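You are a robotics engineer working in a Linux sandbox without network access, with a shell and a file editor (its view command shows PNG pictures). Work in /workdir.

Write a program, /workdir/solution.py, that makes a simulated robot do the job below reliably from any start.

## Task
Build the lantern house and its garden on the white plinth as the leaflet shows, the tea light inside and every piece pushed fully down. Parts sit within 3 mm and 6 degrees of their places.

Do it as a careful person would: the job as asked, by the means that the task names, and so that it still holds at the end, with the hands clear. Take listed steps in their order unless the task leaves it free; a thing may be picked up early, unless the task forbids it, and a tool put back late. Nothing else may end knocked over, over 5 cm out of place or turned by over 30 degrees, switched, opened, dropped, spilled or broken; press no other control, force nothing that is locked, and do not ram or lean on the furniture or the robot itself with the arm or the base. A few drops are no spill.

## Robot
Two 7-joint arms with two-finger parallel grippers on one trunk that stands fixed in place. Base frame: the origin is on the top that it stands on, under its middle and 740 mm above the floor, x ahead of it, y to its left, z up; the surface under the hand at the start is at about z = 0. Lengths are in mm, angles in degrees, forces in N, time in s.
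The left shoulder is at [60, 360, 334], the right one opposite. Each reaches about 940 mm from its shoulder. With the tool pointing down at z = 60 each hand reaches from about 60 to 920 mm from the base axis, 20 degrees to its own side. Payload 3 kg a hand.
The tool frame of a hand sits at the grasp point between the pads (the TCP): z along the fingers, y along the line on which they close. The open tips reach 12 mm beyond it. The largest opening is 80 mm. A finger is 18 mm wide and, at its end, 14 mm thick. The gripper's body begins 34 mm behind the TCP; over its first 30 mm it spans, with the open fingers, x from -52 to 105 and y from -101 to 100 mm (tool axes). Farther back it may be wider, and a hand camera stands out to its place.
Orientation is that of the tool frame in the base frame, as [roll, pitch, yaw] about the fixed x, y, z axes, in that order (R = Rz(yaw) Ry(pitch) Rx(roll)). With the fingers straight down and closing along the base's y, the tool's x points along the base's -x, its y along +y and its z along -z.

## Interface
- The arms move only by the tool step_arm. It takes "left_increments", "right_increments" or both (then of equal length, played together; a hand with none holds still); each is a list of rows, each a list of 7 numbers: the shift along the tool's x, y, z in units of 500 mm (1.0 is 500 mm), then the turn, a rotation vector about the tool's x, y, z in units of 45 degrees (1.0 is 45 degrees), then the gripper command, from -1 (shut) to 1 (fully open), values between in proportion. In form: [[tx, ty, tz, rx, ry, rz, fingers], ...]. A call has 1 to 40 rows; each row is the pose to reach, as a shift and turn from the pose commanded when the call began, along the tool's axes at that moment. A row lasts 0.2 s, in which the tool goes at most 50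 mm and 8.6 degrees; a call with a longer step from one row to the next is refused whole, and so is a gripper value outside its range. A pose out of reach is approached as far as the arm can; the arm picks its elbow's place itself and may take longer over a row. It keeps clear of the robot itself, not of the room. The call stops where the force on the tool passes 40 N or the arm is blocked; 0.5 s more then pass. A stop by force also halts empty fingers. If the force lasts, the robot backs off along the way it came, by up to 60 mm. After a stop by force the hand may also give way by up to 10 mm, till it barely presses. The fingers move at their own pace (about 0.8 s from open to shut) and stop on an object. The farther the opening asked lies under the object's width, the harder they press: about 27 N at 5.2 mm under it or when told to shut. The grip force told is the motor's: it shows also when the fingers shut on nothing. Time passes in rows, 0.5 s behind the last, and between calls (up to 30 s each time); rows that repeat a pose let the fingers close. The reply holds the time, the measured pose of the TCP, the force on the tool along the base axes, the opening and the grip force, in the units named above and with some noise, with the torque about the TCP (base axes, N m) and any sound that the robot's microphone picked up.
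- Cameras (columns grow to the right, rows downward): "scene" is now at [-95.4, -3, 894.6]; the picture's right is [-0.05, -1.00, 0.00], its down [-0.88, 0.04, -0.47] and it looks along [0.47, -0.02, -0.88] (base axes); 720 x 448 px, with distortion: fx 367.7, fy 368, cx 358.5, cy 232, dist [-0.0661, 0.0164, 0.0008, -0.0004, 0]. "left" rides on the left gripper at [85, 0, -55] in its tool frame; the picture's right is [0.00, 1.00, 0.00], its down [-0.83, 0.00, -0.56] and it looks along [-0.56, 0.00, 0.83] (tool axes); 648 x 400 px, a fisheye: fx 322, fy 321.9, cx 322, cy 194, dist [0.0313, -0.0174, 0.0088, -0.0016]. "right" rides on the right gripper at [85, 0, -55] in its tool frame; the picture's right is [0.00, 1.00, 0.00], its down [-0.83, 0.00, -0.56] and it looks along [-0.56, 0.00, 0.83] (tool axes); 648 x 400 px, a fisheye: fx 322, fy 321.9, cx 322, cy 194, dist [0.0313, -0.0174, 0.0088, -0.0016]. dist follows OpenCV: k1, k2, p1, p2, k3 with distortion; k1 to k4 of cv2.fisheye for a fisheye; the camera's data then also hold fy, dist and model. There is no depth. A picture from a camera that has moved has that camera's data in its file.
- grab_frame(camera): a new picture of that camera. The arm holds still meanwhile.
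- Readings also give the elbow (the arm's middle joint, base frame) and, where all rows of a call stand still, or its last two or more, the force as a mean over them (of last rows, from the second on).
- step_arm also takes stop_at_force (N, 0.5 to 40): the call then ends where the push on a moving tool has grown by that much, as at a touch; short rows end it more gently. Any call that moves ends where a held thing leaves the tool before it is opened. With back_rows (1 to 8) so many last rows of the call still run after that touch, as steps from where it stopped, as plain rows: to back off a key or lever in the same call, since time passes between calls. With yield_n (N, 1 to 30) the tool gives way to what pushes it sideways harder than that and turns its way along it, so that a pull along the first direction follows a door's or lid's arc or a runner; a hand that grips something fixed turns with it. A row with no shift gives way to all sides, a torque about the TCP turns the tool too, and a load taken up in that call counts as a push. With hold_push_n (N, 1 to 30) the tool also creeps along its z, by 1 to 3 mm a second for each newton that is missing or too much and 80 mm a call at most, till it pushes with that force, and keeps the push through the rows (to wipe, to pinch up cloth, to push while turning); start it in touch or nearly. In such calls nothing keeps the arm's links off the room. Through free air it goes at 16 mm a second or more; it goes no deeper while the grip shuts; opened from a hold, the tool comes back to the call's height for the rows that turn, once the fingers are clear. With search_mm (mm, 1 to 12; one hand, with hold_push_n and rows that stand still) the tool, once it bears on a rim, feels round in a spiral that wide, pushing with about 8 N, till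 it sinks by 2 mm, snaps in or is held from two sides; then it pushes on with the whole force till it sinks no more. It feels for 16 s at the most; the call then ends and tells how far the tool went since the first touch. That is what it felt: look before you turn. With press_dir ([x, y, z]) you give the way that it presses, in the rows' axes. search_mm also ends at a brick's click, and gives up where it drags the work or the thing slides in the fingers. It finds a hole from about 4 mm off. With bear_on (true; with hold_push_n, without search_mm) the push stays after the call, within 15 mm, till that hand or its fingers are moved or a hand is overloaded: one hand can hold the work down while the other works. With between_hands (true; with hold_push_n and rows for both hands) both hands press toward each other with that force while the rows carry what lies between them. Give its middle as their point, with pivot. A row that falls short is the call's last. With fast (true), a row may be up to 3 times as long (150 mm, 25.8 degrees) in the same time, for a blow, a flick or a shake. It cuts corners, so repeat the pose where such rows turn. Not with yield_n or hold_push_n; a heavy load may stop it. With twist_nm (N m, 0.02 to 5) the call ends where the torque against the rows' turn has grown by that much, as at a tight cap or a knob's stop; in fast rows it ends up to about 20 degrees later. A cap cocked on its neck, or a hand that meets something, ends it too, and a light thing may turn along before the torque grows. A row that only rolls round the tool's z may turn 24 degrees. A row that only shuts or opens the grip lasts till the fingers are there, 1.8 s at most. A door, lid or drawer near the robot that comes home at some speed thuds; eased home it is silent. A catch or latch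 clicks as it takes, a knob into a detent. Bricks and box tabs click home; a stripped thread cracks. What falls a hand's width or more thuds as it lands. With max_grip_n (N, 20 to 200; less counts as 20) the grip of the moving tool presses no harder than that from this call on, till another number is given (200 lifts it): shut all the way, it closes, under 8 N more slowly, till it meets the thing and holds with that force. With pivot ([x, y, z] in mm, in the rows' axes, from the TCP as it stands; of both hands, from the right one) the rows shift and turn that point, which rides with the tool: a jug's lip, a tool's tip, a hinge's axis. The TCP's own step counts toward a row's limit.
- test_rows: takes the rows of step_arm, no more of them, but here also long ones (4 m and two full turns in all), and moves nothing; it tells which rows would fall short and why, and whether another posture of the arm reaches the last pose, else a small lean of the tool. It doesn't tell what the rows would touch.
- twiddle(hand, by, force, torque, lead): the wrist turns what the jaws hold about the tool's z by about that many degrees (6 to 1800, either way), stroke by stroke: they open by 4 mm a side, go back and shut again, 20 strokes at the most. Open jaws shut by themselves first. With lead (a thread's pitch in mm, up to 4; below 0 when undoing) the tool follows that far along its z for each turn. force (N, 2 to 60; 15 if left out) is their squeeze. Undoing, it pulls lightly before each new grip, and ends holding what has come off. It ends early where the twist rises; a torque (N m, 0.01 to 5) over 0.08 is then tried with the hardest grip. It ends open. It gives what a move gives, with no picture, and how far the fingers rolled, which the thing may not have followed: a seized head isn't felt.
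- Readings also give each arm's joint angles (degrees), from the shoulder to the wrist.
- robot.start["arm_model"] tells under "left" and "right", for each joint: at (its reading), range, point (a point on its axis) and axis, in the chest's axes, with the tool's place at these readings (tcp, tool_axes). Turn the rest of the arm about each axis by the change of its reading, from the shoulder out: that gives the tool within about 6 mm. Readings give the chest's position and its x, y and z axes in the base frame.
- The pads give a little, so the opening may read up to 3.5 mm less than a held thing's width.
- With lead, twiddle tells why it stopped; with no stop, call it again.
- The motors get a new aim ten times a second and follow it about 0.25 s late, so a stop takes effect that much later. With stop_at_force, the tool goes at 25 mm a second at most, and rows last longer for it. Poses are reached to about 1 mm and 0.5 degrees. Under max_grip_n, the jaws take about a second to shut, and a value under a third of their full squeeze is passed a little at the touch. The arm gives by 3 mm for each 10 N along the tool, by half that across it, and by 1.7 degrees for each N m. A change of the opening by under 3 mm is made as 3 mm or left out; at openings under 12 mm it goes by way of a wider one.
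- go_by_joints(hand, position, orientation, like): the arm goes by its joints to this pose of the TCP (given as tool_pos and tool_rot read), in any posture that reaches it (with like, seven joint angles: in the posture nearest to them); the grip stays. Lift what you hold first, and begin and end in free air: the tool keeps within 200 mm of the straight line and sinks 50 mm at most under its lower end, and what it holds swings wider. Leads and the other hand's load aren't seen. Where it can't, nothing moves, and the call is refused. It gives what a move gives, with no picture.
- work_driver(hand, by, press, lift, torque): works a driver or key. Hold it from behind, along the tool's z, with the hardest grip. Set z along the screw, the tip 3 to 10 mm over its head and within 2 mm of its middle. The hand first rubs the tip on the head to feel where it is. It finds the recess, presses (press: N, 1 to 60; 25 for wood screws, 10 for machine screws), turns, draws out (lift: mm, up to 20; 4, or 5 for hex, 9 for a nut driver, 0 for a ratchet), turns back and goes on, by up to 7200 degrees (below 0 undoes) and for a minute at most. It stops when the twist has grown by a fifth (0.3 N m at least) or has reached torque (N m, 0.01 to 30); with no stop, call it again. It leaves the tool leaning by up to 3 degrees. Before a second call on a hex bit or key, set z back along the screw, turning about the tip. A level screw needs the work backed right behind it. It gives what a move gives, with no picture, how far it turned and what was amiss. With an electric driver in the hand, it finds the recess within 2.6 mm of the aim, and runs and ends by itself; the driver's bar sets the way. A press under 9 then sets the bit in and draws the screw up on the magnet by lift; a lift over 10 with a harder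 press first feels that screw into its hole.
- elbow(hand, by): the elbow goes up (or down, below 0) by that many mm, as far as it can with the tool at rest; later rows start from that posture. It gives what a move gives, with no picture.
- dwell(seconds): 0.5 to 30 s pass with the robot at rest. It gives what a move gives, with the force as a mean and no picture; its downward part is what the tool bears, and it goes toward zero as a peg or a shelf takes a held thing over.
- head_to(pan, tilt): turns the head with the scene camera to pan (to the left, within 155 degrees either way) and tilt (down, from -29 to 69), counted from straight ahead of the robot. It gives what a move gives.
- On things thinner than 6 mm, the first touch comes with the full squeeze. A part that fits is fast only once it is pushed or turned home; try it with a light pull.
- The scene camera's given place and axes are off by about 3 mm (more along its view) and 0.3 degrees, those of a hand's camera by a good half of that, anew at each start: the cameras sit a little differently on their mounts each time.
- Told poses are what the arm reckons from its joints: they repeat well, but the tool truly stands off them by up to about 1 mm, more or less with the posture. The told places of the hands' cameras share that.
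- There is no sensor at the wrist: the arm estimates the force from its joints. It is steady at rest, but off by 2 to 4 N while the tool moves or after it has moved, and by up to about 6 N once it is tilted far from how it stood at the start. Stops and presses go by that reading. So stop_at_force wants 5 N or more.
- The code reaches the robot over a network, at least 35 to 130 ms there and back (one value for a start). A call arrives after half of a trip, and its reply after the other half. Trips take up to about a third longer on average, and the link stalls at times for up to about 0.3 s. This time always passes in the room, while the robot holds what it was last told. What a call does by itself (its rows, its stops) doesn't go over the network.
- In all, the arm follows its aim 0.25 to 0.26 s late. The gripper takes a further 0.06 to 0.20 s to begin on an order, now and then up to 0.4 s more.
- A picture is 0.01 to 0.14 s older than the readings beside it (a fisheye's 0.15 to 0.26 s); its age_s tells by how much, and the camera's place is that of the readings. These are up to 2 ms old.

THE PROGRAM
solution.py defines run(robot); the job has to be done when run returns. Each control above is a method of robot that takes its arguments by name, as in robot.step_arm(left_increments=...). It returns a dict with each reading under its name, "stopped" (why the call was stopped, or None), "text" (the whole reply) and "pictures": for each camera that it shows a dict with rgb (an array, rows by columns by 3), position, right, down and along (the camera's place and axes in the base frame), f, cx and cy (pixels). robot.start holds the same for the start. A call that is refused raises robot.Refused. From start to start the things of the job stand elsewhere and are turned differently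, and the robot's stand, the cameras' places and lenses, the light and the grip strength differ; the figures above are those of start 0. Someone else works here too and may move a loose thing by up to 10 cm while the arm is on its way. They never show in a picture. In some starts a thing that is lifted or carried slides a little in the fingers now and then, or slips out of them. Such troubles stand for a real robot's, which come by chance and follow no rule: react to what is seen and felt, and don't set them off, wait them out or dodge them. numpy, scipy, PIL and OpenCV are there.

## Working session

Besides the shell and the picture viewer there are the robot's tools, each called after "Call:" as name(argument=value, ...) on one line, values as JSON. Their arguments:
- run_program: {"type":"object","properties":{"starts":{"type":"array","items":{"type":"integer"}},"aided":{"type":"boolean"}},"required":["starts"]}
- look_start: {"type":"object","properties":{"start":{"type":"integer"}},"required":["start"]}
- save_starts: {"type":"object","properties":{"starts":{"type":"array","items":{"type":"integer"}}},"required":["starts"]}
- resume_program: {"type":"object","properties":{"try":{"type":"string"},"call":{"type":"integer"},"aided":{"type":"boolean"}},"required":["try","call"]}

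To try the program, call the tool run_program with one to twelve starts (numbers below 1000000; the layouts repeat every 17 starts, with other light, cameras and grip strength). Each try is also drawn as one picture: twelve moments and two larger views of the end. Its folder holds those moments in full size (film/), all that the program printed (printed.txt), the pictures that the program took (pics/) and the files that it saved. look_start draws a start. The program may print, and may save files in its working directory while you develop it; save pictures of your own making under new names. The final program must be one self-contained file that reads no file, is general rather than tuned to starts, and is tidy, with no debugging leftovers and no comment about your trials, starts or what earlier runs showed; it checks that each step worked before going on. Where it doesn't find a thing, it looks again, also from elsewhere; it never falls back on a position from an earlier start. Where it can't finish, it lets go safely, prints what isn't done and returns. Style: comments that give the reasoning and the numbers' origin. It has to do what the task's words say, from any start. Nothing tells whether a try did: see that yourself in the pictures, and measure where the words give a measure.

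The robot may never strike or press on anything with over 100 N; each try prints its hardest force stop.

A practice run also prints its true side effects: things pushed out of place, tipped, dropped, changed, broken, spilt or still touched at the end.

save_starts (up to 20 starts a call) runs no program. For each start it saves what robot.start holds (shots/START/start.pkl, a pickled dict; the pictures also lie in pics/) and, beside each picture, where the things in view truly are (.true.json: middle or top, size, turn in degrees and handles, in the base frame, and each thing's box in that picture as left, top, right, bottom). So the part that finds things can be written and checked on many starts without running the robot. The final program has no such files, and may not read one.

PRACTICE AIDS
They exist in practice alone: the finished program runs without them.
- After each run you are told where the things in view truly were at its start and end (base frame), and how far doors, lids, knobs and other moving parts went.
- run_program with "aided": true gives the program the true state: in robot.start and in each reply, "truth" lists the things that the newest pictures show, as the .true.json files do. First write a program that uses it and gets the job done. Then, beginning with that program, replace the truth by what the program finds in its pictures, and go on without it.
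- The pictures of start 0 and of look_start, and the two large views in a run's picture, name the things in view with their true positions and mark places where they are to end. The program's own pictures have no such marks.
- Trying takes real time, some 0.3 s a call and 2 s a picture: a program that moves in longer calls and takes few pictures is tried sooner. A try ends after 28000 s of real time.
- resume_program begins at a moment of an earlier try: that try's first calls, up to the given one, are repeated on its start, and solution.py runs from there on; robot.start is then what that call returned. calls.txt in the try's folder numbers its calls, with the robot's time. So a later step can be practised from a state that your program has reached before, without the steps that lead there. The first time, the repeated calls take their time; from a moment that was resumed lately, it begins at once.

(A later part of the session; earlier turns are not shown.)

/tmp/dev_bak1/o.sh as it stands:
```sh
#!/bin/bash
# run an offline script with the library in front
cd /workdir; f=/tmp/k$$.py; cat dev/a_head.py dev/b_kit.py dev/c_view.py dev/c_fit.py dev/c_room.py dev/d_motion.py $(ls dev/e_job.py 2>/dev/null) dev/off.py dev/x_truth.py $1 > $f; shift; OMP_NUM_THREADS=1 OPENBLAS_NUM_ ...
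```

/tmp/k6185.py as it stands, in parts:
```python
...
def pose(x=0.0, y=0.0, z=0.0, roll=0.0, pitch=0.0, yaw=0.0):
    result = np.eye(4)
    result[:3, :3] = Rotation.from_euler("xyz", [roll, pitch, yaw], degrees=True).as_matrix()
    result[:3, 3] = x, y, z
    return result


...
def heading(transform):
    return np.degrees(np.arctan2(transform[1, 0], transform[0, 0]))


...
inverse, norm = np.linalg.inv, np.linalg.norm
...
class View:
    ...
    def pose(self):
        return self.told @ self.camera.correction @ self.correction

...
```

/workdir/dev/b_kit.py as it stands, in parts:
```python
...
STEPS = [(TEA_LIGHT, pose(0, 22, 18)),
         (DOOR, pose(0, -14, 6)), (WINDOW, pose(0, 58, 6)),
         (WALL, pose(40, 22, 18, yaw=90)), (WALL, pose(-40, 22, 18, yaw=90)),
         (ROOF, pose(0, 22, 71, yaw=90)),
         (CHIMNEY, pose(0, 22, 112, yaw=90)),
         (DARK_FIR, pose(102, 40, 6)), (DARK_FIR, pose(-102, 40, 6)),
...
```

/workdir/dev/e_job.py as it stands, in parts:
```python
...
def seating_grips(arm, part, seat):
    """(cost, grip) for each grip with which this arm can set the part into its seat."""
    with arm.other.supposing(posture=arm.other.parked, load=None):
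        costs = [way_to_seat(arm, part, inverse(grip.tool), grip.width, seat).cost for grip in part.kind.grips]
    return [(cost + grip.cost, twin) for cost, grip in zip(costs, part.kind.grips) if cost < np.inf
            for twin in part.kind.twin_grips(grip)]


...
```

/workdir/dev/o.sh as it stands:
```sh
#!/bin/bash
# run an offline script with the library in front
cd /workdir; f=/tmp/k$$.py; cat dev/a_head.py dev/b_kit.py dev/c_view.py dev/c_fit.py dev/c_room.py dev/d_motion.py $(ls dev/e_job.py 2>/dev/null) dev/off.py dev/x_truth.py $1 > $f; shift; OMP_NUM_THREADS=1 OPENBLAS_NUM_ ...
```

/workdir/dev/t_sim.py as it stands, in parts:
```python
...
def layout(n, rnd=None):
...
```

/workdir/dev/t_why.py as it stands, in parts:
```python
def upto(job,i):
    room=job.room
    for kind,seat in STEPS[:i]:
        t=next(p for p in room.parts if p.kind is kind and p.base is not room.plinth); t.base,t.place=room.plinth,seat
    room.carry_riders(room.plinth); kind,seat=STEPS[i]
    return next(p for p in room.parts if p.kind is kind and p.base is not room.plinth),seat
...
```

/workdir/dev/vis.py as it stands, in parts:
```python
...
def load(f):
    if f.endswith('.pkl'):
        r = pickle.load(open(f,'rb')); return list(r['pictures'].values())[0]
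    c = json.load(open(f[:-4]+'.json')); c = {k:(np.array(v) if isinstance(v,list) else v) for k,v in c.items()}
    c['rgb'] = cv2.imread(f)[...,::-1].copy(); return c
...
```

```bash
cd /workdir; cat dev/a_head.py dev/b_kit.py
```

```text
"""Builds the lantern house and its garden on the plinth, in the leaflet's order."""
import contextlib
import copy
import itertools
from dataclasses import dataclass, replace

import cv2
import numpy as np
from scipy.spatial import cKDTree
from scipy.spatial.transform import Rotation


class Trouble(Exception):
    """A step did not work; the caller looks again and retries, or gives up."""


# ---------------------------------------------------------------------------
# Poses: 4 x 4 matrices, in mm and degrees
# ---------------------------------------------------------------------------

def pose(x=0.0, y=0.0, z=0.0, roll=0.0, pitch=0.0, yaw=0.0):
    result = np.eye(4)
    result[:3, :3] = Rotation.from_euler("xyz", [roll, pitch, yaw], degrees=True).as_matrix()
    result[:3, 3] = x, y, z
    return result


def frame(origin, z_axis, x_towards):
    """The pose at origin with this z axis and its x as near to x_towards as can be."""
    result = np.eye(4)
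    result[:3, 2] = unit(z_axis)
    result[:3, 1] = unit(np.cross(z_axis, x_towards))
    result[:3, 0] = np.cross(result[:3, 1], result[:3, 2])
    result[:3, 3] = origin
    return result


def twist(step):
    """The pose for a shift and a rotation vector (six numbers), or a stack of such."""
    step = np.array(step, float)
    result = np.tile(np.eye(4), step.shape[:-1] + (1, 1))
    result[..., :3, :3] = Rotation.from_rotvec(step[..., 3:], degrees=True).as_matrix()
    result[..., :3, 3] = step[..., :3]
    return result


def between(start, end):
    """The shift and rotation vector, in start's axes, that lead from start to end."""
    change = inverse(start) @ end
    return np.r_[change[:3, 3], Rotation.from_matrix(change[:3, :3]).as_rotvec(degrees=True)]


def apart(start, end):
    """Distance and angle between two poses."""
    step = between(start, end)
    return norm(step[:3]), norm(step[3:])


def apply(transform, points):
    """Transforms points (n x 3) by one pose or by a stack of poses."""
    return np.asarray(points) @ np.swapaxes(transform[..., :3, :3], -1, -2) + transform[..., None, :3, 3]


def spot(transform, point):
    return transform[:3, :3] @ point + transform[:3, 3]


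def raised(transform, height):
    return pose(z=height) @ transform


def heading(transform):
    return np.degrees(np.arctan2(transform[1, 0], transform[0, 0]))


def lean(transform):
    """The angle between a pose's z axis and the vertical."""
    return np.degrees(np.arccos(np.clip(transform[2, 2], -1, 1)))


def unit(vectors):
    return vectors / (norm(vectors, axis=-1, keepdims=True) + 1e-12)


inverse, norm = np.linalg.inv, np.linalg.norm
DOWN = pose(pitch=180)  # the tool with its fingers straight down
RANDOM = np.random.default_rng(0)


# ---------------------------------------------------------------------------
# The kit: shapes, grips and seats. All sizes are measured in hand-camera
# pictures, rectified onto the part's plane. A part's frame has its origin in
# the middle of its foot and z up; a plate's faces look along y.
# ---------------------------------------------------------------------------

# Each material's tint, log(red / green) and log(blue / green), and its grey level in shade and in full light.
# The first two, what is not modelled and the leaflet's print, are mostly grey but may show any colour.
COLOURS = {"unknown": (0, 0, 20, 255), "print": (0, 0, 120, 255),
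           "table": (-0.14, 0.105, 55, 180), "white": (0, 0, 80, 255),
           "wood": (0.2, -0.35, 50, 200), "burnt": (0.2, -0.2, 5, 45), "brown": (0.32, -0.37, 25, 85),
           "red": (0.97, -0.06, 25, 85), "blue": (-0.35, 0.43, 25, 80), "yellow": (0.33, -0.85, 35, 150),
           "dark green": (-0.45, -0.4, 18, 55), "pale green": (-0.44, -0.64, 30, 90),
           "brick": (0.58, -0.3, 30, 120), "scarlet": (0.9, -0.02, 35, 130), "black": (-0.02, 0.05, 8, 75)}
MATERIALS = list(COLOURS)


def prism(outline, low, high, material, rim=None, place=np.eye(4)):
    """Faces (material, corners) of an anticlockwise outline drawn out along z. A slit to a hole has no sides."""
    bottom, top = (apply(place, [(x, y, z) for x, y in outline]) for z in (low, high))
    strokes = [(outline[i - 1], outline[i]) for i in range(len(outline))]
    sides = [(rim or material, np.array([bottom[i - 1], bottom[i], top[i], top[i - 1]]))
             for i, stroke in enumerate(strokes) if stroke[::-1] not in strokes]
    return [(material, top), (material, bottom[::-1])] + sides


def lathe(profile, place=np.eye(4)):
    """Faces of a turned body; each (radius, height, material) ends a band of that material."""
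    faces, ring = [], np.array(circle(0, 0, 1.005, 20))
    for (r0, z0, _), (r1, z1, material) in zip(profile, profile[1:]):
        lower, upper = (apply(place, np.c_[ring * r, np.full(len(ring), z)]) for r, z in ((r0, z0), (r1, z1)))
        if r0 == 0 or r1 == 0:
            faces.append((material, upper[::-1] if r0 == 0 else lower))
        else:
            faces += [(material, np.array([lower[i - 1], lower[i], upper[i], upper[i - 1]])) for i in range(len(ring))]
    return faces


def circle(x, y, radius, count, first=0, last=360):
    angles = np.radians(np.linspace(first, last, count, endpoint=last - first < 360))
    return list(zip(x + radius * np.cos(angles), y + radius * np.sin(angles)))


def oblong(x, y, length, width):
    return [(x + a * length / 2, y + b * width / 2) for a, b in ((-1, -1), (1, -1), (1, 1), (-1, 1))]


def mirrored(half):
    """A symmetric outline from its right half, given from the foot upward."""
    return half + [(-x, z) for x, z in half[::-1] if x]


def plate(half, material, tab=0, marks=(), rim="burnt"):
    """A 4 mm laser-cut plate: burnt rim, a bare 11 mm tab of this length and yellow marks."""
    faces = prism(mirrored(half), -2, 2, material, rim, pose(roll=90))
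    if tab:
        faces += prism(oblong(0, 6.5, tab, 11), -2, 2, "wood", place=pose(roll=90))
    for mark in marks:
        faces += prism(mark, -2.2, 2.2, "yellow", place=pose(roll=90))[:2]
    return faces


class Shape:
    """Flat, coloured faces, with sample points on them and along their edges."""

    def __init__(self, faces, spacing=3.0):
        self.material = np.array([MATERIALS.index(material) for material, _ in faces])
        corners = [np.asarray(points, float) for _, points in faces]
        areas = np.array([np.cross(points, np.roll(points, -1, 0)).sum(0) / 2 for points in corners])
        self.normal, self.anchor = unit(areas), np.array([points[0] for points in corners])
        self.corners = np.unique(np.vstack(corners).round(2), axis=0)
        self.centre = (self.corners.min(0) + self.corners.max(0)) / 2
        self.radius = norm(self.corners - self.centre, axis=1).max()
        # A fisheye bends straight lines, so outlines are drawn in pieces of 20 mm at most.
        self.outlines = [np.vstack([np.linspace(a, b, int(norm(b - a) / 20) + 1, endpoint=False)
                                    for a, b in zip(points, np.roll(points, -1, 0))]) for points in corners]
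        self.sample_faces(corners, norm(areas, axis=1), spacing)
        self.sample_edges(corners)
        self.dense = thinned(np.vstack([self.corners, self.edge_point, self.point]), 3)
        self.sparse = thinned(self.dense, 12)

    def sample_faces(self, corners, areas, spacing):
        samples = []
        for face, points in enumerate(corners):
            plane = frame(points[0], self.normal[face], points[1] - points[0])
            flat = apply(inverse(plane), points)
            steps = [np.linspace(a, b, 2 * int((b - a) / spacing) + 3)[1::2] for a, b in zip(flat.min(0), flat.max(0))]
            grid = np.stack(np.meshgrid(*steps), -1).reshape(-1, 3)
            grid = grid[within(flat, grid)]
            share = areas[face] / max(len(grid), 1)
            height = apply(inverse(plane), self.anchor)[:, 2]
            for mark in np.flatnonzero((self.normal @ self.normal[face] > 0.9999) & (height > 0.01) & (height < 0.5)):
                grid = grid[~within(apply(inverse(plane), corners[mark]), grid)]
            samples.append(np.c_[apply(plane, grid), np.tile([share, face], (len(grid), 1))])
        samples = np.vstack(samples)
        self.point, self.area, self.face = samples[:, :3], samples[:, 3], samples[:, 4].astype(int)

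    def sample_edges(self, corners):
        sides = [(face, a, b) for face, points in enumerate(corners) for a, b in zip(points, np.roll(points, -1, 0))]
        owner = {(*a.round(2), *b.round(2)): face for face, a, b in sides}
        samples = []
        for face, a, b in sides:
            count = min(int(norm(b - a) / 2.5) + 1, 30)
            rest = [*unit(b - a), norm(b - a) / count, face, owner.get((*b.round(2), *a.round(2)), -1)]
            samples.append(np.c_[np.linspace(a, b, 2 * count + 1)[1::2], np.tile(rest, (count, 1))])
        samples = np.vstack(samples)
        self.edge_point, self.edge_way, self.edge_length = samples[:, :3], samples[:, 3:6], samples[:, 6]
        self.edge_face, self.edge_neighbour = samples[:, 7:].astype(int).T


def within(outline, points):
    """Which points lie inside an outline, going by x and y."""
    a, b, x, y = outline, np.roll(outline, -1, 0), points[:, :1], points[:, 1:2]
    crossing = a[:, 0] + (y - a[:, 1]) * (b[:, 0] - a[:, 0]) / (b[:, 1] - a[:, 1] + 1e-12)
    return (((a[:, 1] > y) != (b[:, 1] > y)) & (crossing > x)).sum(1) % 2 == 1


def thinned(points, cell):
    """The first point in each cube of this size."""
    return points[np.sort(np.unique(np.round(points / cell), axis=0, return_index=True)[1])]


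@dataclass
class Grip:
    tool: np.ndarray  # the tool's pose in the part's frame
    width: float      # of the part between the pads
    cost: float       # how much less it is liked than the best grip


def grips(height, width, tilts, cost=0.0, x=0.0, yaw=0.0):
    """Grips at one point, with the tool tilted about its closing line (0: from above, 90: from +x)."""
    return [Grip(pose(yaw=yaw) @ pose(x, 0, height, pitch=tilt) @ DOWN, width, cost) for tilt in tilts]


def rim_grips(width, places, cost=0.0):
    """Grips across the rim of a plate that lies flat, or nearly: (x, z, the closing line's angle to x)."""
    # The tips, 12 mm past the TCP and 18 mm wide, end just short of the plate's underside.
    return [Grip(pose(side * x, -1.5, z, pitch=90 - side * angle) @ pose(roll=90) @ pose(pitch=tilt)
                 @ pose(z=abs(tilt) / 8 - 12), width, cost + abs(tilt) / 10)
            for x, z, angle in places for side in (1, -1) for tilt in (0, 25, -25)]


def face_grips(shape):
    """Grips on a plate's faces from all round its right half, for one that leans on something."""
    found, points = [], shape.dense - shape.centre
    for angle in range(0, 181, 30):
        across, _, along = apply(pose(pitch=-angle), points).T
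        x, _, z = shape.centre + pose(pitch=angle)[:3, 2] * (along[np.abs(across) < 3].max() - 6)
        found += grips(z, 4, (angle - 30, angle, angle + 30), 1.5, x)
    # The gripper's body, 44 mm wide, begins 34 mm behind the TCP.
    behind = [apply(inverse(grip.tool), shape.dense) for grip in found]
    return [grip for grip, local in zip(found, behind) if local[:, 2].min() > -31]


@dataclass
class Kind:
    name: str
    shape: Shape
    turns: int = 1            # it looks the same after 1 / turns of a turn about z
    telltales: tuple = ()     # the materials by which it is sought
    rests: tuple = ((0, 0),)  # (roll, pitch) of the ways it can lie
    entry: float = 0.0        # how far it sinks from the first possible touch to its seat
    grips: tuple = ()

    def __post_init__(self):
        """Adds each grip with the hand turned round, unless that is just a grip on the part's twin side."""
        variants, self.grips = self.grips, []
        for grip in [replace(grip, tool=grip.tool @ pose(yaw=yaw)) for grip in variants for yaw in (0, 180)]:
            if not any(np.abs(twin.tool - old.tool).max() < 0.01 for twin in self.twin_grips(grip) for old in self.grips):
                self.grips.append(grip)

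    def twins(self):
        return [pose(yaw=360 * i / self.turns) for i in range(self.turns)]

    def twin_grips(self, grip):
        return [replace(grip, tool=twin @ grip.tool) for twin in self.twins()]

    def apart(self, first, second):
        """Distance between the middles and angle between two poses, not counting turns that change nothing."""
        distance = norm(spot(first, self.shape.centre) - spot(second, self.shape.centre))
        if self.turns > 2:
            return distance, lean(inverse(first) @ second)
        return distance, min(apart(first @ twin, second)[1] for twin in self.twins())


LEANS = (0, 15, 30)


def flat_part(name, faces, telltale, entry, own_grips):
    shape = Shape(faces)
    return Kind(name, shape, 2, (telltale,), ((0, 0), (90, 0)), entry, own_grips + face_grips(shape))


def gable(name, colour, marks):
    outline = [(50, 12), (50, 65.5), (43.6, 70.3), (42.15, 65.5), (42.15, 40.3), (37.85, 40.3), (37.85, 66),
               (35.8, 82.4), (0, 108.4)]
    return flat_part(name, plate(outline, colour, 40, marks), colour, 12,
                     grips(88, 4, LEANS) + rim_grips(40, [(0, 1, 0)]) + rim_grips(58, [(49, 41, 90)], 2))


def fir_outline(foot):
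    return [(x, z + foot) for x, z in ((14, 0), (14, 8), (28.2, 8), (15.8, 28), (22.2, 28), (11.6, 48), (16.1, 48))]


def board(name, places, block=()):
    """A parts board. A holder is 12 mm high and reaches 6 mm beyond the foot that stands in it."""
    faces = prism(oblong(0, 0, 300, 260), 0, 8, "wood")
    for outline in [oblong(x, y, 16.4, foot + 12.4) for _, x, y, foot in places] + list(block):
        faces += prism(outline, 8, 20, "brown")
    return Kind(name, Shape(faces, 6), telltales=("wood",))


STAR = [(r * np.sin(a), 82 + r * np.cos(a)) for r, a in zip([7, 3] * 5, np.radians(np.arange(0, -360, -36)))]
DOOR = gable("door gable", "red", [[(-12, 16), (12, 16)] + circle(0, 45, 12, 9, 0, 180), STAR])
WINDOW = gable("window gable", "blue", [oblong(x, z, 12, 12) for x in (-7, 7) for z in (41, 55)])
WALL = flat_part("side wall", plate(
    [(32.3, 0), (33.8, 5), (33.8, 28), (38.2, 28), (38.2, 5), (39.7, 0), (46, 0), (46, 56)], "wood",
    marks=[oblong(x, z, 9, 9) for x in (-20.5, -9.5, 9.5, 20.5) for z in (25.8, 36.8)]),
    "yellow", 68, grips(52, 4, LEANS) + grips(52, 4, LEANS, 0, 28) + rim_grips(56, [(24, 28, 90), (32, 28, 90), (40, 28, 90)]))
DARK_FIR = flat_part("dark fir half", plate(
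    fir_outline(12) + [(7.1, 78), (3.6, 78), (2.15, 74.5), (2.15, 46)], "dark green", 20),
    "dark green", 12, grips(56, 4, LEANS) + grips(68, 4, LEANS, 1) + rim_grips(28, [(0, 8.5, 0)])
    + rim_grips(56, [(0, 21, 0)], 1))
# With its pads on the faces the hand would lie across the house, so this one goes in held by its top branches.
PALE_FIR = flat_part("pale fir half", plate(
    [(2.15, 34.3), (2.15, 4), (3.7, 0)] + fir_outline(0) + [(0, 80)], "pale green"),
    "pale green", 66, grips(52, 32, LEANS, yaw=90) + rim_grips(28, [(0, -3.5, 0)]) + rim_grips(56, [(0, 9, 0)], 1))
# From each picket a slit leads the outline round the hole beside it.
FENCE = flat_part("picket fence", plate(
    [(29, 12)] + [(x + dx, z) for x in (25, 12.5) for dx, z in (
        (4, 37), (0, 42), (-4, 37), (-4, 33), (-4, 27), (-4, 19), (-8.5, 19), (-8.5, 27), (-4, 27), (-4, 33), (-8.5, 33))]
    + [(4, 37), (0, 42)], "brown", 30, rim="brown"),
    "brown", 12, grips(42, 4, (10, 13), 0, 19) + grips(42, 4, (6,), 0, 23)  # these keep the hand between roof and fir
    + grips(32, 58, LEANS, 2, yaw=90) + rim_grips(58, [(0, 14, 0), (0, 22, 0)]) + rim_grips(30, [(0, 1, 0)], 1))
# The roof's ridge runs along x; its two 4 mm slopes fall at 36.4 degrees.
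ROOF = Kind("roof", Shape(
    prism(mirrored([(0, 43), (58, 0), (60.4, 3.2), (0, 48)]), -54.2, 54.2, "white", place=pose(roll=90, yaw=90))
    + plate([(54, 46.6), (54, 65.2), (12, 65.2), (12, 58.5)], "red")),
    2, ("red", "white"), ((0, 0), (133, 0), (0, 90)), 30,
    grips(62, 4, (0,)) + grips(64, 4, LEANS[1:]) + grips(58, 4, (70,), 1, 44)
    + [Grip(frame([0, 52, 7], np.array([0, -0.805, 0.593]), [1, 0, 0]), 4, 0)]
    + [Grip(frame([46 * end, 34, 20.3], np.array([-end, 0, 0]), [0, 0.805, -0.593]), 4, 0) for end in (1, -1)])
# The chimney's slot runs along x, like the ridge that it straddles.
CHIMNEY = Kind("chimney", Shape(
    prism(mirrored([(2.2, 17), (2.2, 6.3), (9, 0), (11, 0), (11, 40)]), -11, 11, "brick", place=pose(roll=90, yaw=90))
    + prism(oblong(0, 0, 24.6, 24.6), 40, 43.6, "white"), 2),
    2, ("brick",), ((0, 0), (88, 0), (0, 88), (180, 0)), 24,
    grips(40, 25, LEANS) + grips(40, 25, LEANS, 0.5, yaw=90)
    + [grip for yaw in (0, 90) for grip in grips(42, 25, (45,), 1, 5, yaw)]
    + [grip for yaw in (0, 90) for grip in grips(39, 25, (70, 90), 1, 6, yaw)]
    + [grip for x in (5, 10) for yaw in (0, 90) for grip in grips(12, 22, (70, 90, 115, 180), x / 5, x, yaw)]
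    + [Grip(pose(yaw=yaw) @ pose(7, 0, 22, 90, 0, -90), 44, 3) for yaw in (0, 90)])
SNOWMAN = Kind("snowman", Shape(lathe(
    [(0, 0, ""), (3, 0, "wood"), (3, 10, "wood"), (8, 10, "white"), (13, 17, "white"), (13, 29, "white"),
     (9.5, 35.5, "white"), (10.3, 35.6, "scarlet"), (10.3, 39, "scarlet"), (8.5, 39.1, "scarlet"), (10, 43, "white"),
     (10, 50, "white"), (8, 54, "white"), (10.5, 54, "black"), (10.5, 56.5, "black"), (6.3, 56.5, "black"),
     (6.3, 68, "black"), (0, 68, "black")]), 2.5),
    12, ("scarlet", "white", "black"), ((0, 0), (94, 0)), 10,
    grips(70, 12.6, (0,)) + grips(72, 12.6, LEANS[1:]) + grips(69, 12.6, (45,), 2, 6)
    + [grip for x in (4, 8) for grip in grips(22, 26, (90, 115, 65), x / 4, x)]
    + grips(46, 20, (70, 90, 110), 2, 5) + [Grip(pose(5, 0, 34, 90, 0, -90), 68, 3)])
TEA_LIGHT = Kind("tea light", Shape(lathe(
    [(0, 0, ""), (18.9, 0, "white"), (18.9, 18, "white"), (2.3, 18, "white"), (4.7, 25, "yellow"), (3, 31, "yellow"),
     (1, 38, "yellow"), (0, 38, "yellow")]), 2.5),
    12, ("white", "yellow"), ((0, 0), (90, 0), (133, 0)), 4,
    grips(18, 38, (0,)) + grips(21, 38, LEANS[1:]) + grips(34, 9, LEANS, 5) + grips(7, 38, (90, 135, 180)))
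PLINTH = Kind("plinth", Shape(
    prism([point for x, y, first in ((126, -71, -90), (126, 71, 0), (-126, 71, 90), (-126, -71, 180))
           for point in circle(x, y, 14, 5, first, first + 90)], 0, 18, "white", "burnt")
    + [prism(hole, 18, 18.05, "burnt")[0] for hole in [circle(105, -35, 3.2, 10)] + [
        oblong(x, y, length, 4.4) for x, y, length in (
            (0, -14, 40.5), (0, 58, 40.5), (102, 40, 20.5), (-102, 40, 20.5), (48, -68, 30.5), (-48, -68, 30.5))]]
    + lathe([(23.6, 18, ""), (23.6, 22, "wood"), (19.6, 22, "wood"), (19.6, 18, "wood")], pose(y=22)), 5),
    telltales=("white",))
# The leaflet, an A3 sheet, leans back from its foot line, which runs along y.
LEAFLET = Kind("leaflet", Shape(prism(oblong(148.5, 0, 297, 420), -3, 0, "print", place=pose(z=8, pitch=-60)), 12),
               telltales=("print",))

# What stands in each board's holders at first: (kind, x, y, length of its foot).
LEFT_HOLDERS = [(WALL, -70, -55, 92), (WALL, -5, -55, 92), (DOOR, 60, -55, 40), (WINDOW, 125, -55, 40),
                (DARK_FIR, -5, 75, 20), (DARK_FIR, 60, 75, 20)]
RIGHT_HOLDERS = [(FENCE, -70, -75, 30), (FENCE, -10, -75, 30), (PALE_FIR, 60, -75, 28), (PALE_FIR, 120, -75, 28)]
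BOARDS = [(board("house parts board", LEFT_HOLDERS), LEFT_HOLDERS),
          (board("garden parts board", RIGHT_HOLDERS, [oblong(-75, 90, 24, 24)]), RIGHT_HOLDERS)]

# The leaflet's steps 2 to 10: each part with its seat in the plinth's frame.
STEPS = [(TEA_LIGHT, pose(0, 22, 18)),
         (DOOR, pose(0, -14, 6)), (WINDOW, pose(0, 58, 6)),
         (WALL, pose(40, 22, 18, yaw=90)), (WALL, pose(-40, 22, 18, yaw=90)),
         (ROOF, pose(0, 22, 71, yaw=90)),
         (CHIMNEY, pose(0, 22, 112, yaw=90)),
         (DARK_FIR, pose(102, 40, 6)), (DARK_FIR, pose(-102, 40, 6)),
         (PALE_FIR, pose(102, 40, 18, yaw=90)), (PALE_FIR, pose(-102, 40, 18, yaw=90)),
         (FENCE, pose(48, -68, 6)), (FENCE, pose(-48, -68, 6)),
         (SNOWMAN, pose(105, -35, 8))]
```

```bash
cd /workdir; cat dev/x_log.py dev/x_resume.py dev/x_truth.py; cat dev/L.sh
```

```text
# ---- development logging (not part of the final program)
import sys, pickle, time, traceback, functools
np.set_printoptions(precision=1, suppress=True, linewidth=200)
def vs(v): return f'[s{v.seen:.2f} c{v.colour:.2f} g{v.gain:.2f} e{v.edges:.2f}]'
class Spy:
    def __init__(s, robot): s.r, s.n, s.start, s.Refused, s.truth = robot, 0, robot.start, robot.Refused, []
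    def __getattr__(s, name):
        def f(**k):
            s.n += 1
            try: rep = getattr(s.r, name)(**k)
            except s.r.Refused as e: print(f'    #{s.n} REFUSED {name}: {e}'); raise
            if name == 'grab_frame':
                new = rep.get('truth') or []
                s.truth = new + [t for t in s.truth if t['name'] not in {x['name'] for x in new}]
            else:
                ex = [l[:110] for l in rep['text'].split('\n') if l and not l.startswith(('left_', 'right_', 'chest', 'head', 'time', 'stops so')) and 'joints allow' not in l]
                if ex and name != 'dwell' or any('sound' in l or 'heard' in l for l in ex): print(f'    #{s.n} {name}', ex)
            return rep
        return f
def terr(t, truth):
    c = [x for x in true_poses(truth or []) if x[0] is t.kind]
    if t.pose is None or not c: return ''
    mid = spot(t.pose, [96, 0, 133]) if t.kind is LEAFLET else mid_of(t)
    k, T, tilt, cen = min(c, key=lambda x: norm(x[3] - mid))
    per = 360 / t.kind.turns; dy = (heading(t.pose) - heading(T) + per / 2) % per - per / 2
    return f'TRUE d {mid - cen} tilt {tilt}' + (f' dyaw {dy:.1f}' if tilt < 30 and per > 40 else '')
def where(t): return 'lost' if t.pose is None else f'{t.centre} yaw {heading(t.pose):.0f} lean {lean(t.pose):.0f}'
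def state(job):
    things = job.room.bases + job.room.parts; ix = lambda t: None if t is None else things.index(t)
    return dict(things=[(t.pose, ix(t.base), t.place, t.held) for t in things], wall=job.room.wall, table=np.packbits(job.room.table), floor=job.room.floor, head=job.room.head,
                cams={k: (c.correction, c.doubt, c.gains) for k, c in job.eyes.cameras.items()},
                arms=[(ix(a.load), a.hold, a.grip_width, a.opening, a.mount) for a in job.arms], reply={k: v for k, v in job.arms[0].reply.items() if k not in ('pictures', 'truth')})
def restore(job, s):
    things = job.room.bases + job.room.parts
    for t, (p, b, pl, h) in zip(things, s['things']):
        t.pose, t.base, t.place, t.held = p, None if b is None else things[b], pl, h
        if b == 0: t.place = min((st for _, st in STEPS), key=lambda st: np.abs(st - pl).max())
    job.room.head = s.get('head', np.eye(4))
    job.room.wall, job.room.floor = s['wall'], s['floor']; job.room.table = np.unpackbits(s['table']).reshape(job.room.table.shape) > 0
    for k, v in s['cams'].items(): c = job.eyes.cameras[k]; c.correction, c.doubt, c.gains = v
    for a, (l, *v) in zip(job.arms, s['arms']): a.load = None if l is None else things[l]; a.hold, a.grip_width, a.opening, a.mount = v
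def after(cls, name):
    def deco(g):
        f = getattr(cls, name) if cls else globals()[name]
        def w(*a, **k):
            t0 = time.process_time()
            try: r = f(*a, **k)
            except Trouble as e: g(e, time.process_time() - t0, *a, **k); raise
            g(r, time.process_time() - t0, *a, **k); return r
        setattr(cls, name, w) if cls else globals().__setitem__(name, w)
    return deco
J = []
def instrument(save=True):
    @after(Job, '__init__')
    def _(r, dt, s, robot): J[:] = [s]
    @after(View, '__init__')
    def _(r, dt, s, cam, pic, robot):
        s.n = J[0].robot.n
        if save: pickle.dump(dict(name=cam.name, picture=pic, truth=J[0].robot.truth, state=state(J[0])), open(f'v{s.n:04d}.pkl', 'wb'))
    @after(Room, 'locate')
    def _(r, dt, s, t, views, anywhere=False):
        if anywhere or not r.good or not (t in s.bases or t.base):
            print(f'  locate{"*" * anywhere} {t.name} {[v.n for v in views]} {r.good}', vs(s.results[0][1]) if s.results else '', where(t), terr(t, J[0].robot.truth), np.array([x[0] for x in s.results[:3]]), f'{dt:.1f}s')
    @after(Eyes, 'calibrate')
    def _(r, dt, s, views): print('  calib', [between(np.eye(4), c.correction) * [1, 1, 1, 10, 10, 10] for c in s.cameras.values()], terr(s.room.plinth, J[0].robot.truth))
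    @after(Eyes, 'aim')
    def _(r, dt, s, arm, *a, **k):
        if r is not True and r is not np.True_ or dt > 4: print('  aim', arm.name, r, f'{dt:.1f}s')
    f0 = Eyes.measure_hold
    def mh(s, arm, views, *a, **k):
        h = arm.hold
        try: f0(s, arm, views, *a, **k)
        finally: print(f'  hold {arm.load.name} {[v.n for v in views]}', vs(s.verdict), between(np.eye(4), inverse(arm.tool) @ arm.load.pose @ inverse(h)), 'w', arm.width, terr(arm.load, J[0].robot.truth))
    Eyes.measure_hold = mh
    @after(None, 'plan_pick')
    def _(r, dt, arms, part, seat): print(f'  plan {r.cost:.1f}', r.arm and (r.arm.name, r.width, r.opening, round(lean(r.hold @ DOWN)), len(r.goals)), f'{dt:.1f}s')
    @after(Job, 'take')
    def _(r, dt, s, way, part): print(f'  #{s.robot.n} take w {way.arm.width}', vs(s.last) if isinstance(s.last, Verdict) else '')
    @after(Room, 'sits')
    def _(r, dt, s, part, views): print(f'  {"confirm" if part.base is s.plinth else "locate"} {part.name} {[v.n for v in views]} {r}', vs(s.last[0]), s.last[1], f'{s.last[2]:.1f}', terr(part, J[0].robot.truth))
    @after(Room, 'stays')
    def _(r, dt, s, t, views): r or print(f'  ALARM {t.name} {[v.n for v in views]}', terr(t, J[0].robot.truth))
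    @after(None, 'ways_to_pass')
    def _(r, dt, *a): print(f'  pass {r[1].cost:.1f}', r[1].arm and (r[1].arm.name, r[0].goals[0][:3, 3], r[1].width, round(lean(r[1].hold @ DOWN))), f'{dt:.1f}s')
    @after(None, 'plan_shove')
    def _(r, dt, *a): print(f'  #{J[0].robot.n} shove {r.cost:.1f}', r.arm and (r.arm.name, r.goals[-3][:3, 3], r.goals[-1][:3, 3]), f'{dt:.1f}s')
    @after(Job, 'set_down')
    def _(r, dt, s, arm): print(f'  #{s.robot.n} set down at', arm.tool[:3, 3], r)
    f1, f2, f3 = Job.insert, Arm.follow, Job.step
    def ins(s, arm, goal, *a):
        arm.goal = goal; r = f1(s, arm, goal, *a); arm.goal = None; return r
    def fol(s, goals, **o):
        r = f2(s, goals, **o)
        if getattr(s, 'goal', None) is not None: print(f'      #{s.robot.n}', {k[:6]: v for k, v in o.items() if k != 'press_dir'}, between(s.goal, s.tool), 'f', s.force, 't', s.reply['time'])
        return r
    def stp(s):
        kind = s.open_steps()[0][0]
        print(f'== #{s.robot.n} {kind.name} t={s.arms[0].reply["time"]} cpu={time.process_time():.0f}', flush=True)
        if save: pickle.dump(state(s), open(f's{s.robot.n:04d}.pkl', 'wb'))
        return f3(s)
    Job.insert, Arm.follow, Job.step = ins, fol, stp
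real_run = run
def run(robot):
    out = sys.stdout; sys.stdout = open('log.txt', 'w', buffering=1)
    instrument(); spy = Spy(robot)
    pickle.dump(robot.start, open('start.pkl', 'wb'))
    try: globals().get('experiment', real_run)(spy)
    except Exception: print(traceback.format_exc().strip())
    sys.stdout = out
    lines = open('log.txt').read().split('\n')
    print('\n'.join([l[17:90] for l in lines[:-2] if l.startswith('Trying')][:6] + [l[:120] for l in lines[-2:]]))

def resumed(robot, run, n):
    """A Job in the state saved at call n of a run."""
    import glob
    now, robot.start = robot.start, pickle.load(open(f'/workdir/runs/{run}/start.pkl', 'rb'))
    pickle.dump(robot.start, open('start.pkl', 'wb'))
    job = Job(robot); f = glob.glob(f'/workdir/runs/{run}/[sv]{n:04d}.pkl')[0]; s = pickle.load(open(f, 'rb'))
    restore(job, s.get('state', s)); robot.n = n
    for a in job.arms: a.read(now)
    return job
def finish(job):
    job.eyes.survey = lambda: None
    global Job; C = Job; Job = lambda robot: job
    real_run(job.robot)

TRUE = {'house plinth': (PLINTH, 11, 0), 'battery tea light': (TEA_LIGHT, 19, 0), 'door gable': (DOOR, 54, 0), 'window gable': (WINDOW, 54, 0),
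        'side wall': (WALL, 28, 0), 'dark fir half': (DARK_FIR, 39, 0), 'pale fir half': (PALE_FIR, 40, 0), 'picket fence': (FENCE, 20, 0),
        'house roof': (ROOF, 32.5, 90), 'brick chimney': (CHIMNEY, 22, 90), 'wooden snowman': (SNOWMAN, 34, 0)}
def true_poses(truth):
    out = []
    for t in truth:
        if t['name'] == 'parts board': k, h, y = BOARDS[0 if t['centre'][1] > 0 else 1][0], 10, 90
        elif 'leaflet' in t['name']:
            out.append((LEAFLET, pose(*t['centre'][:2], 0, yaw=t['yaw'] + 90) @ pose(-96), 0, np.array(t['centre']))); continue
        elif t['name'] in TRUE: k, h, y = TRUE[t['name']]
        else: continue
        out.append((k, pose(*t['centre'], yaw=t['yaw'] + y) @ pose(z=-h), t['tilt'], np.array(t['centre'])))
    return out
def mid_of(t):
    h = [h for k, h, _ in TRUE.values() if k is t.kind]
    return spot(t.pose, [0, 0, h[0]]) if h else t.centre
#!/bin/bash
# L.sh run [from-regex] [n] : log without insertion rows
grep -v "^      #" /workdir/runs/$1/log.txt | sed -n "/${2:-.}/,\$p" | cut -c1-170 | head -${3:-60}
```

```bash
cd /workdir; cat > /tmp/pan.py <<'E'
for n in eval(os.environ['N']):
    job = layout(n % 17, np.random.default_rng(n) if n >= 17 else None)
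    if job is None: continue
    P=job.room.plinth.pose; out=[]
    for i,(kind,seat) in enumerate(STEPS):
        if norm((P@seat)[:2,3])<230:
            job = layout(n % 17, np.random.default_rng(n) if n >= 17 else None)
            t,seat=upto(job,i); c=[]
            for pan in (0,45,-45,90,-90):
                job.room.head=pose(yaw=pan)
                c.append(min([x[0] for a in job.arms for x in seating_grips(a,t,seat)],default=np.inf))
                if c[0]<8: break
            out.append(f'{t.name[:4]}{(P@seat)[:2,3].round()}{np.round(c)}')
    print(n,P[:2,3].round(),round(heading(P)),' '.join(out),flush=True)
E
sed 's/^if __name__.*/if False:/' dev/t_sim.py > /tmp/sim0.py; cat /tmp/sim0.py dev/t_why.py > /tmp/simw.py; (echo "import os"; cat /tmp/simw.py /tmp/pan.py) > /tmp/p1.py
(N='[4,10,14,16,9,6,1,2,3,5,7,8,11,12,15,0]' timeout 500 dev/o.sh /tmp/p1.py > /tmp/a.txt 2>&1 &  N='range(17,50)' timeout 500 dev/o.sh /tmp/p1.py > /tmp/b.txt 2>&1; wait); cat /tmp/a.txt /tmp/b.txt
```

```text
4 [247. -53.] 179 side[207. -74.][2.] dark[144. -91.][7.] pale[144. -91.][8.] pick[200.  16.][8. 8. 7. 8. 7.] snow[143. -16.][2.]
10 [ 234. -104.] -86 pick[163. -61.][inf  8. inf  7.  8.]
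no board 14
16 [263.  27.] 15 side[219.  38.][1.] dark[154.  39.][6.] pale[154.  39.][7.]
9 [279. 101.] -145 dark[218.  10.][2.] pale[218.  10.][1.] snow[173.  69.][2.]
6 [287.  27.] -167 dark[197. -35.][4.] pale[197. -35.][3.] snow[177.  37.][2.]
1 [293. -21.] 1 dark[190.  17.][5.] pale[190.  17.][6.]
no board 2
no board 3
no board 5
7 [277. -92.] 29 dark[ 168. -106.][6.] pale[ 168. -106.][6.]
no board 8
no board 11
no board 12
15 [296.  82.] -88 
no board 0
no board 0
18 [338.  26.] -19 
no board 2
no board 3
21 [236. -37.] -7 side[199. -11.][3.] dark[140.  15.][ 9.  7. 11. 13.  8.] pale[140.  15.][8.] pick[180. -99.][8. 7. 7. 8. 8.]
no board 5
23 [312.  44.] 46 dark[212.  -2.][2.] pale[212.  -2.][2.]
24 [ 266. -103.] -153 pick[193. -64.][7.] snow[ 157. -120.][1.]
no board 8
26 [286.  69.] 24 dark[177.  64.][5.] pale[177.  64.][6.]
27 [ 236. -108.] 106 wind[ 180. -124.][2.] side[204. -76.][2.] dark[170. -21.][6.] pale[170. -21.][7.]
no board 11
no board 12
no board 13
no board 14
32 [245.  91.] 136 wind[205.  49.][2.] side[201. 103.][1.] dark[144. 133.][3.] pale[144. 133.][3.]
33 [290.  -4.] 18 dark[180.   3.][5.] pale[180.   3.][6.]
no board 0
35 [250.  -8.] -158 side[222. -44.][1.] dark[171. -84.][5.] pale[171. -84.][6.] pick[180.  36.][8. 8. 7. 9. 7.] snow[140. -16.][2.]
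no board 2
no board 3
38 [291. -66.] 146 dark[184. -42.][5.] pale[184. -42.][6.] snow[223.  22.][1.]
no board 5
40 [232.  50.] -28 door[226.  37.][1.] side[207.  88.][1.] dark[161. 133.][6.] pale[161. 133.][6.] pick[158.  12.][inf inf inf  7.  8.]
41 [344. -60.] 45 
no board 8
43 [307.  46.] 7 dark[200.  73.][1.] pale[200.  73.][3.]
44 [ 250. -128.] -8 dark[155. -74.][6.] pale[155. -74.][6.]
no board 11
no board 12
no board 13
no board 14
49 [270.  93.] 141 dark[166. 126.][4.] pale[166. 126.][6.]
```

```bash
cd /workdir; ls runs | tr '\n' ' '; du -sh runs; df -h /workdir | tail -1; for n in 0 2 14; do ls -d runs/*_start$n; done; ls runs/024_start31 | head
```

```text
002_start0 003_start0 004_start16 005_start5 006_start5 007_start5 008_start5 009_start8 010_start8 011_start8 012_start8 013_start8 014_start8 015_start1 015_start10 015_start14 015_start15 015_start16 015_start2 015_start4 015_start6 015_start7 015_start9 016_start0 016_start8 017_start0 017_start5 017_start8 018_start5 019_start1 019_start12 019_start2 019_start3 019_start5 019_start6 019_start7 019_start9 021_start0 021_start1 022_start1 023_start1 024_start19 024_start21 024_start23 024_start26 024_start27 024_start29 024_start30 024_start31 024_start32 024_start33 025_start32 026_start32 027_start32 028_start29 3.6G	runs
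/dev/vda        252G  5.1G   77G   7% /
runs/002_start0
runs/003_start0
runs/016_start0
runs/017_start0
runs/021_start0
runs/015_start2
runs/019_start2
runs/015_start14
calls.txt
film
film.png
log.txt
pics
printed.txt
s0051.pkl
s0093.pkl
s0128.pkl
s0166.pkl
```

```bash
cd /workdir; ls runs/015_start14 | head -20; ls shots | tr '\n' ' '; ls shots/14 shots/14/pics; python3 - <<'E'
import json,glob
for n in (14,2,0,13):
    names=set()
    for f in glob.glob(f'/workdir/shots/{n}/pics/*.true.json'):
        d=json.load(open(f)); d = d if isinstance(d, list) else d.get('things', d.get('truth'))
        names|={(t['name'],tuple(round(x) for x in t['centre'][:2])) for t in d if 'board' in t['name']}
    print(n,names)
E
```

```text
film
film.png
log.txt
pics
printed.txt
solution.py
0 1 10 11 12 13 14 15 16 2 3 4 5 6 7 8 9 shots/14:
pics
start.pkl

shots/14/pics:
000_left.json
000_left.png
000_left.true.json
000_right.json
000_right.png
000_right.true.json
000_scene.json
000_scene.png
000_scene.true.json
14 set()
2 set()
0 set()
13 set()
```

```bash
cd /workdir; for d in runs/*; do f=$(ls $d/s0*.pkl 2>/dev/null | head -1); [ -n "$f" ] && echo -n "$f "; done; echo; python3 - <<'E'
import json,glob
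d=json.load(open('/workdir/shots/14/pics/000_scene.true.json')); d = d if isinstance(d, list) else d.get('things', d.get('truth'))
print([t['name'] for t in d])
E
```

```text
runs/016_start0/s0032.pkl runs/016_start8/s0029.pkl runs/017_start0/s0031.pkl runs/017_start5/s0031.pkl runs/017_start8/s0043.pkl runs/019_start1/s0031.pkl runs/019_start12/s0045.pkl runs/019_start2/s0045.pkl runs/019_start3/s0045.pkl runs/019_start5/s0045.pkl runs/019_start6/s0038.pkl runs/019_start7/s0031.pkl runs/019_start9/s0038.pkl runs/021_start0/s0026.pkl runs/021_start1/s0028.pkl runs/023_start1/s0558.pkl runs/024_start19/s0047.pkl runs/024_start21/s0028.pkl runs/024_start23/s0057.pkl runs/024_start26/s0053.pkl runs/024_start27/s0053.pkl runs/024_start29/s0028.pkl runs/024_start30/s0043.pkl runs/024_start31/s0051.pkl runs/024_start32/s0059.pkl runs/024_start33/s0027.pkl 
['house plinth', 'battery tea light', 'door gable', 'window gable', 'side wall', 'dark fir half', 'pale fir half', 'picket fence', 'side wall', 'dark fir half', 'pale fir half', 'picket fence', 'house roof', 'brick chimney', 'wooden snowman', 'house leaflet']
```

```bash
cd /workdir; python3 - <<'E'
import pickle,glob
src={0:'021_start0',1:'021_start1',2:'024_start19',3:'019_start3',4:'024_start21',5:'019_start5',6:'024_start23',7:'019_start7',8:'017_start8',9:'024_start26',10:'024_start27',12:'024_start29',13:'024_start30',14:'024_start31',15:'024_start32',16:'024_start33'}
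out={}
for n,r in src.items():
    s=pickle.load(open(sorted(glob.glob(f'runs/{r}/s0*.pkl'))[0],'rb'))
    out[n]=[t[0] for t in s['things']]
    print(n,len(out[n]),[None if p is None else tuple(int(x) for x in p[:2,3]) for p in out[n][:4]+out[n][-4:]])
pickle.dump(out,open('dev/layouts.pkl','wb'))
E
```

```text
0 18 [(409, 41), (379, 351), (381, -259), (535, 46), (429, -198), (327, -137), (314, -251), (174, 251)]
1 18 [(293, -21), (379, 300), (381, -310), (535, -4), (440, -259), (324, -182), (539, -359), (224, 247)]
2 18 [(284, -58), (330, 249), (329, -360), (491, -54), (374, -288), (291, -426), (255, -334), None]
3 18 [(298, -50), (329, 249), (330, -361), (485, -55), (390, -311), (282, -265), (257, -339), (187, 192)]
4 18 [(247, -52), (329, 249), (329, -359), (485, -54), (390, -310), (290, -228), (480, -432), (173, 164)]
5 18 [(304, 58), (382, 403), (379, -259), (534, 45), (438, -209), (352, -231), (304, -235), (224, 328)]
6 18 [(287, 26), (329, 350), (360, -318), (486, 44), (415, -264), (280, -232), (312, -316), (214, 374)]
7 18 [(276, -91), (414, 252), (378, -410), (534, -104), (446, -334), (320, -282), (346, -421), (148, 203)]
8 18 [(352, 33), (380, 351), (380, -259), (534, 45), (441, -210), (345, -160), (343, -214), (273, 258)]
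9 18 [(279, 100), (384, 462), (381, -209), (535, 96), (439, -159), (299, -180), (358, -217), (245, 504)]
10 18 [(234, -103), (330, 201), (331, -411), (486, -105), (391, -361), (302, -289), (483, -503), (173, 163)]
12 18 [(343, -86), (379, 201), (380, -409), (544, -104), (440, -359), (574, -406), (506, -373), (128, 234)]
13 18 [(247, -112), (331, 251), (339, -414), (486, -54), (369, -361), (242, -315), (261, -391), (209, 235)]
14 18 [(256, -65), (343, 312), (331, -361), (494, -64), (391, -285), (258, -303), (325, -491), (151, 111)]
15 18 [(296, 81), (329, 399), (330, -211), (486, 94), (389, -160), (256, -120), (270, -197), (193, 425)]
16 18 [(262, 27), (379, 301), (379, -310), (534, -4), (447, -240), (497, -469), (332, -442), (219, 242)]
```

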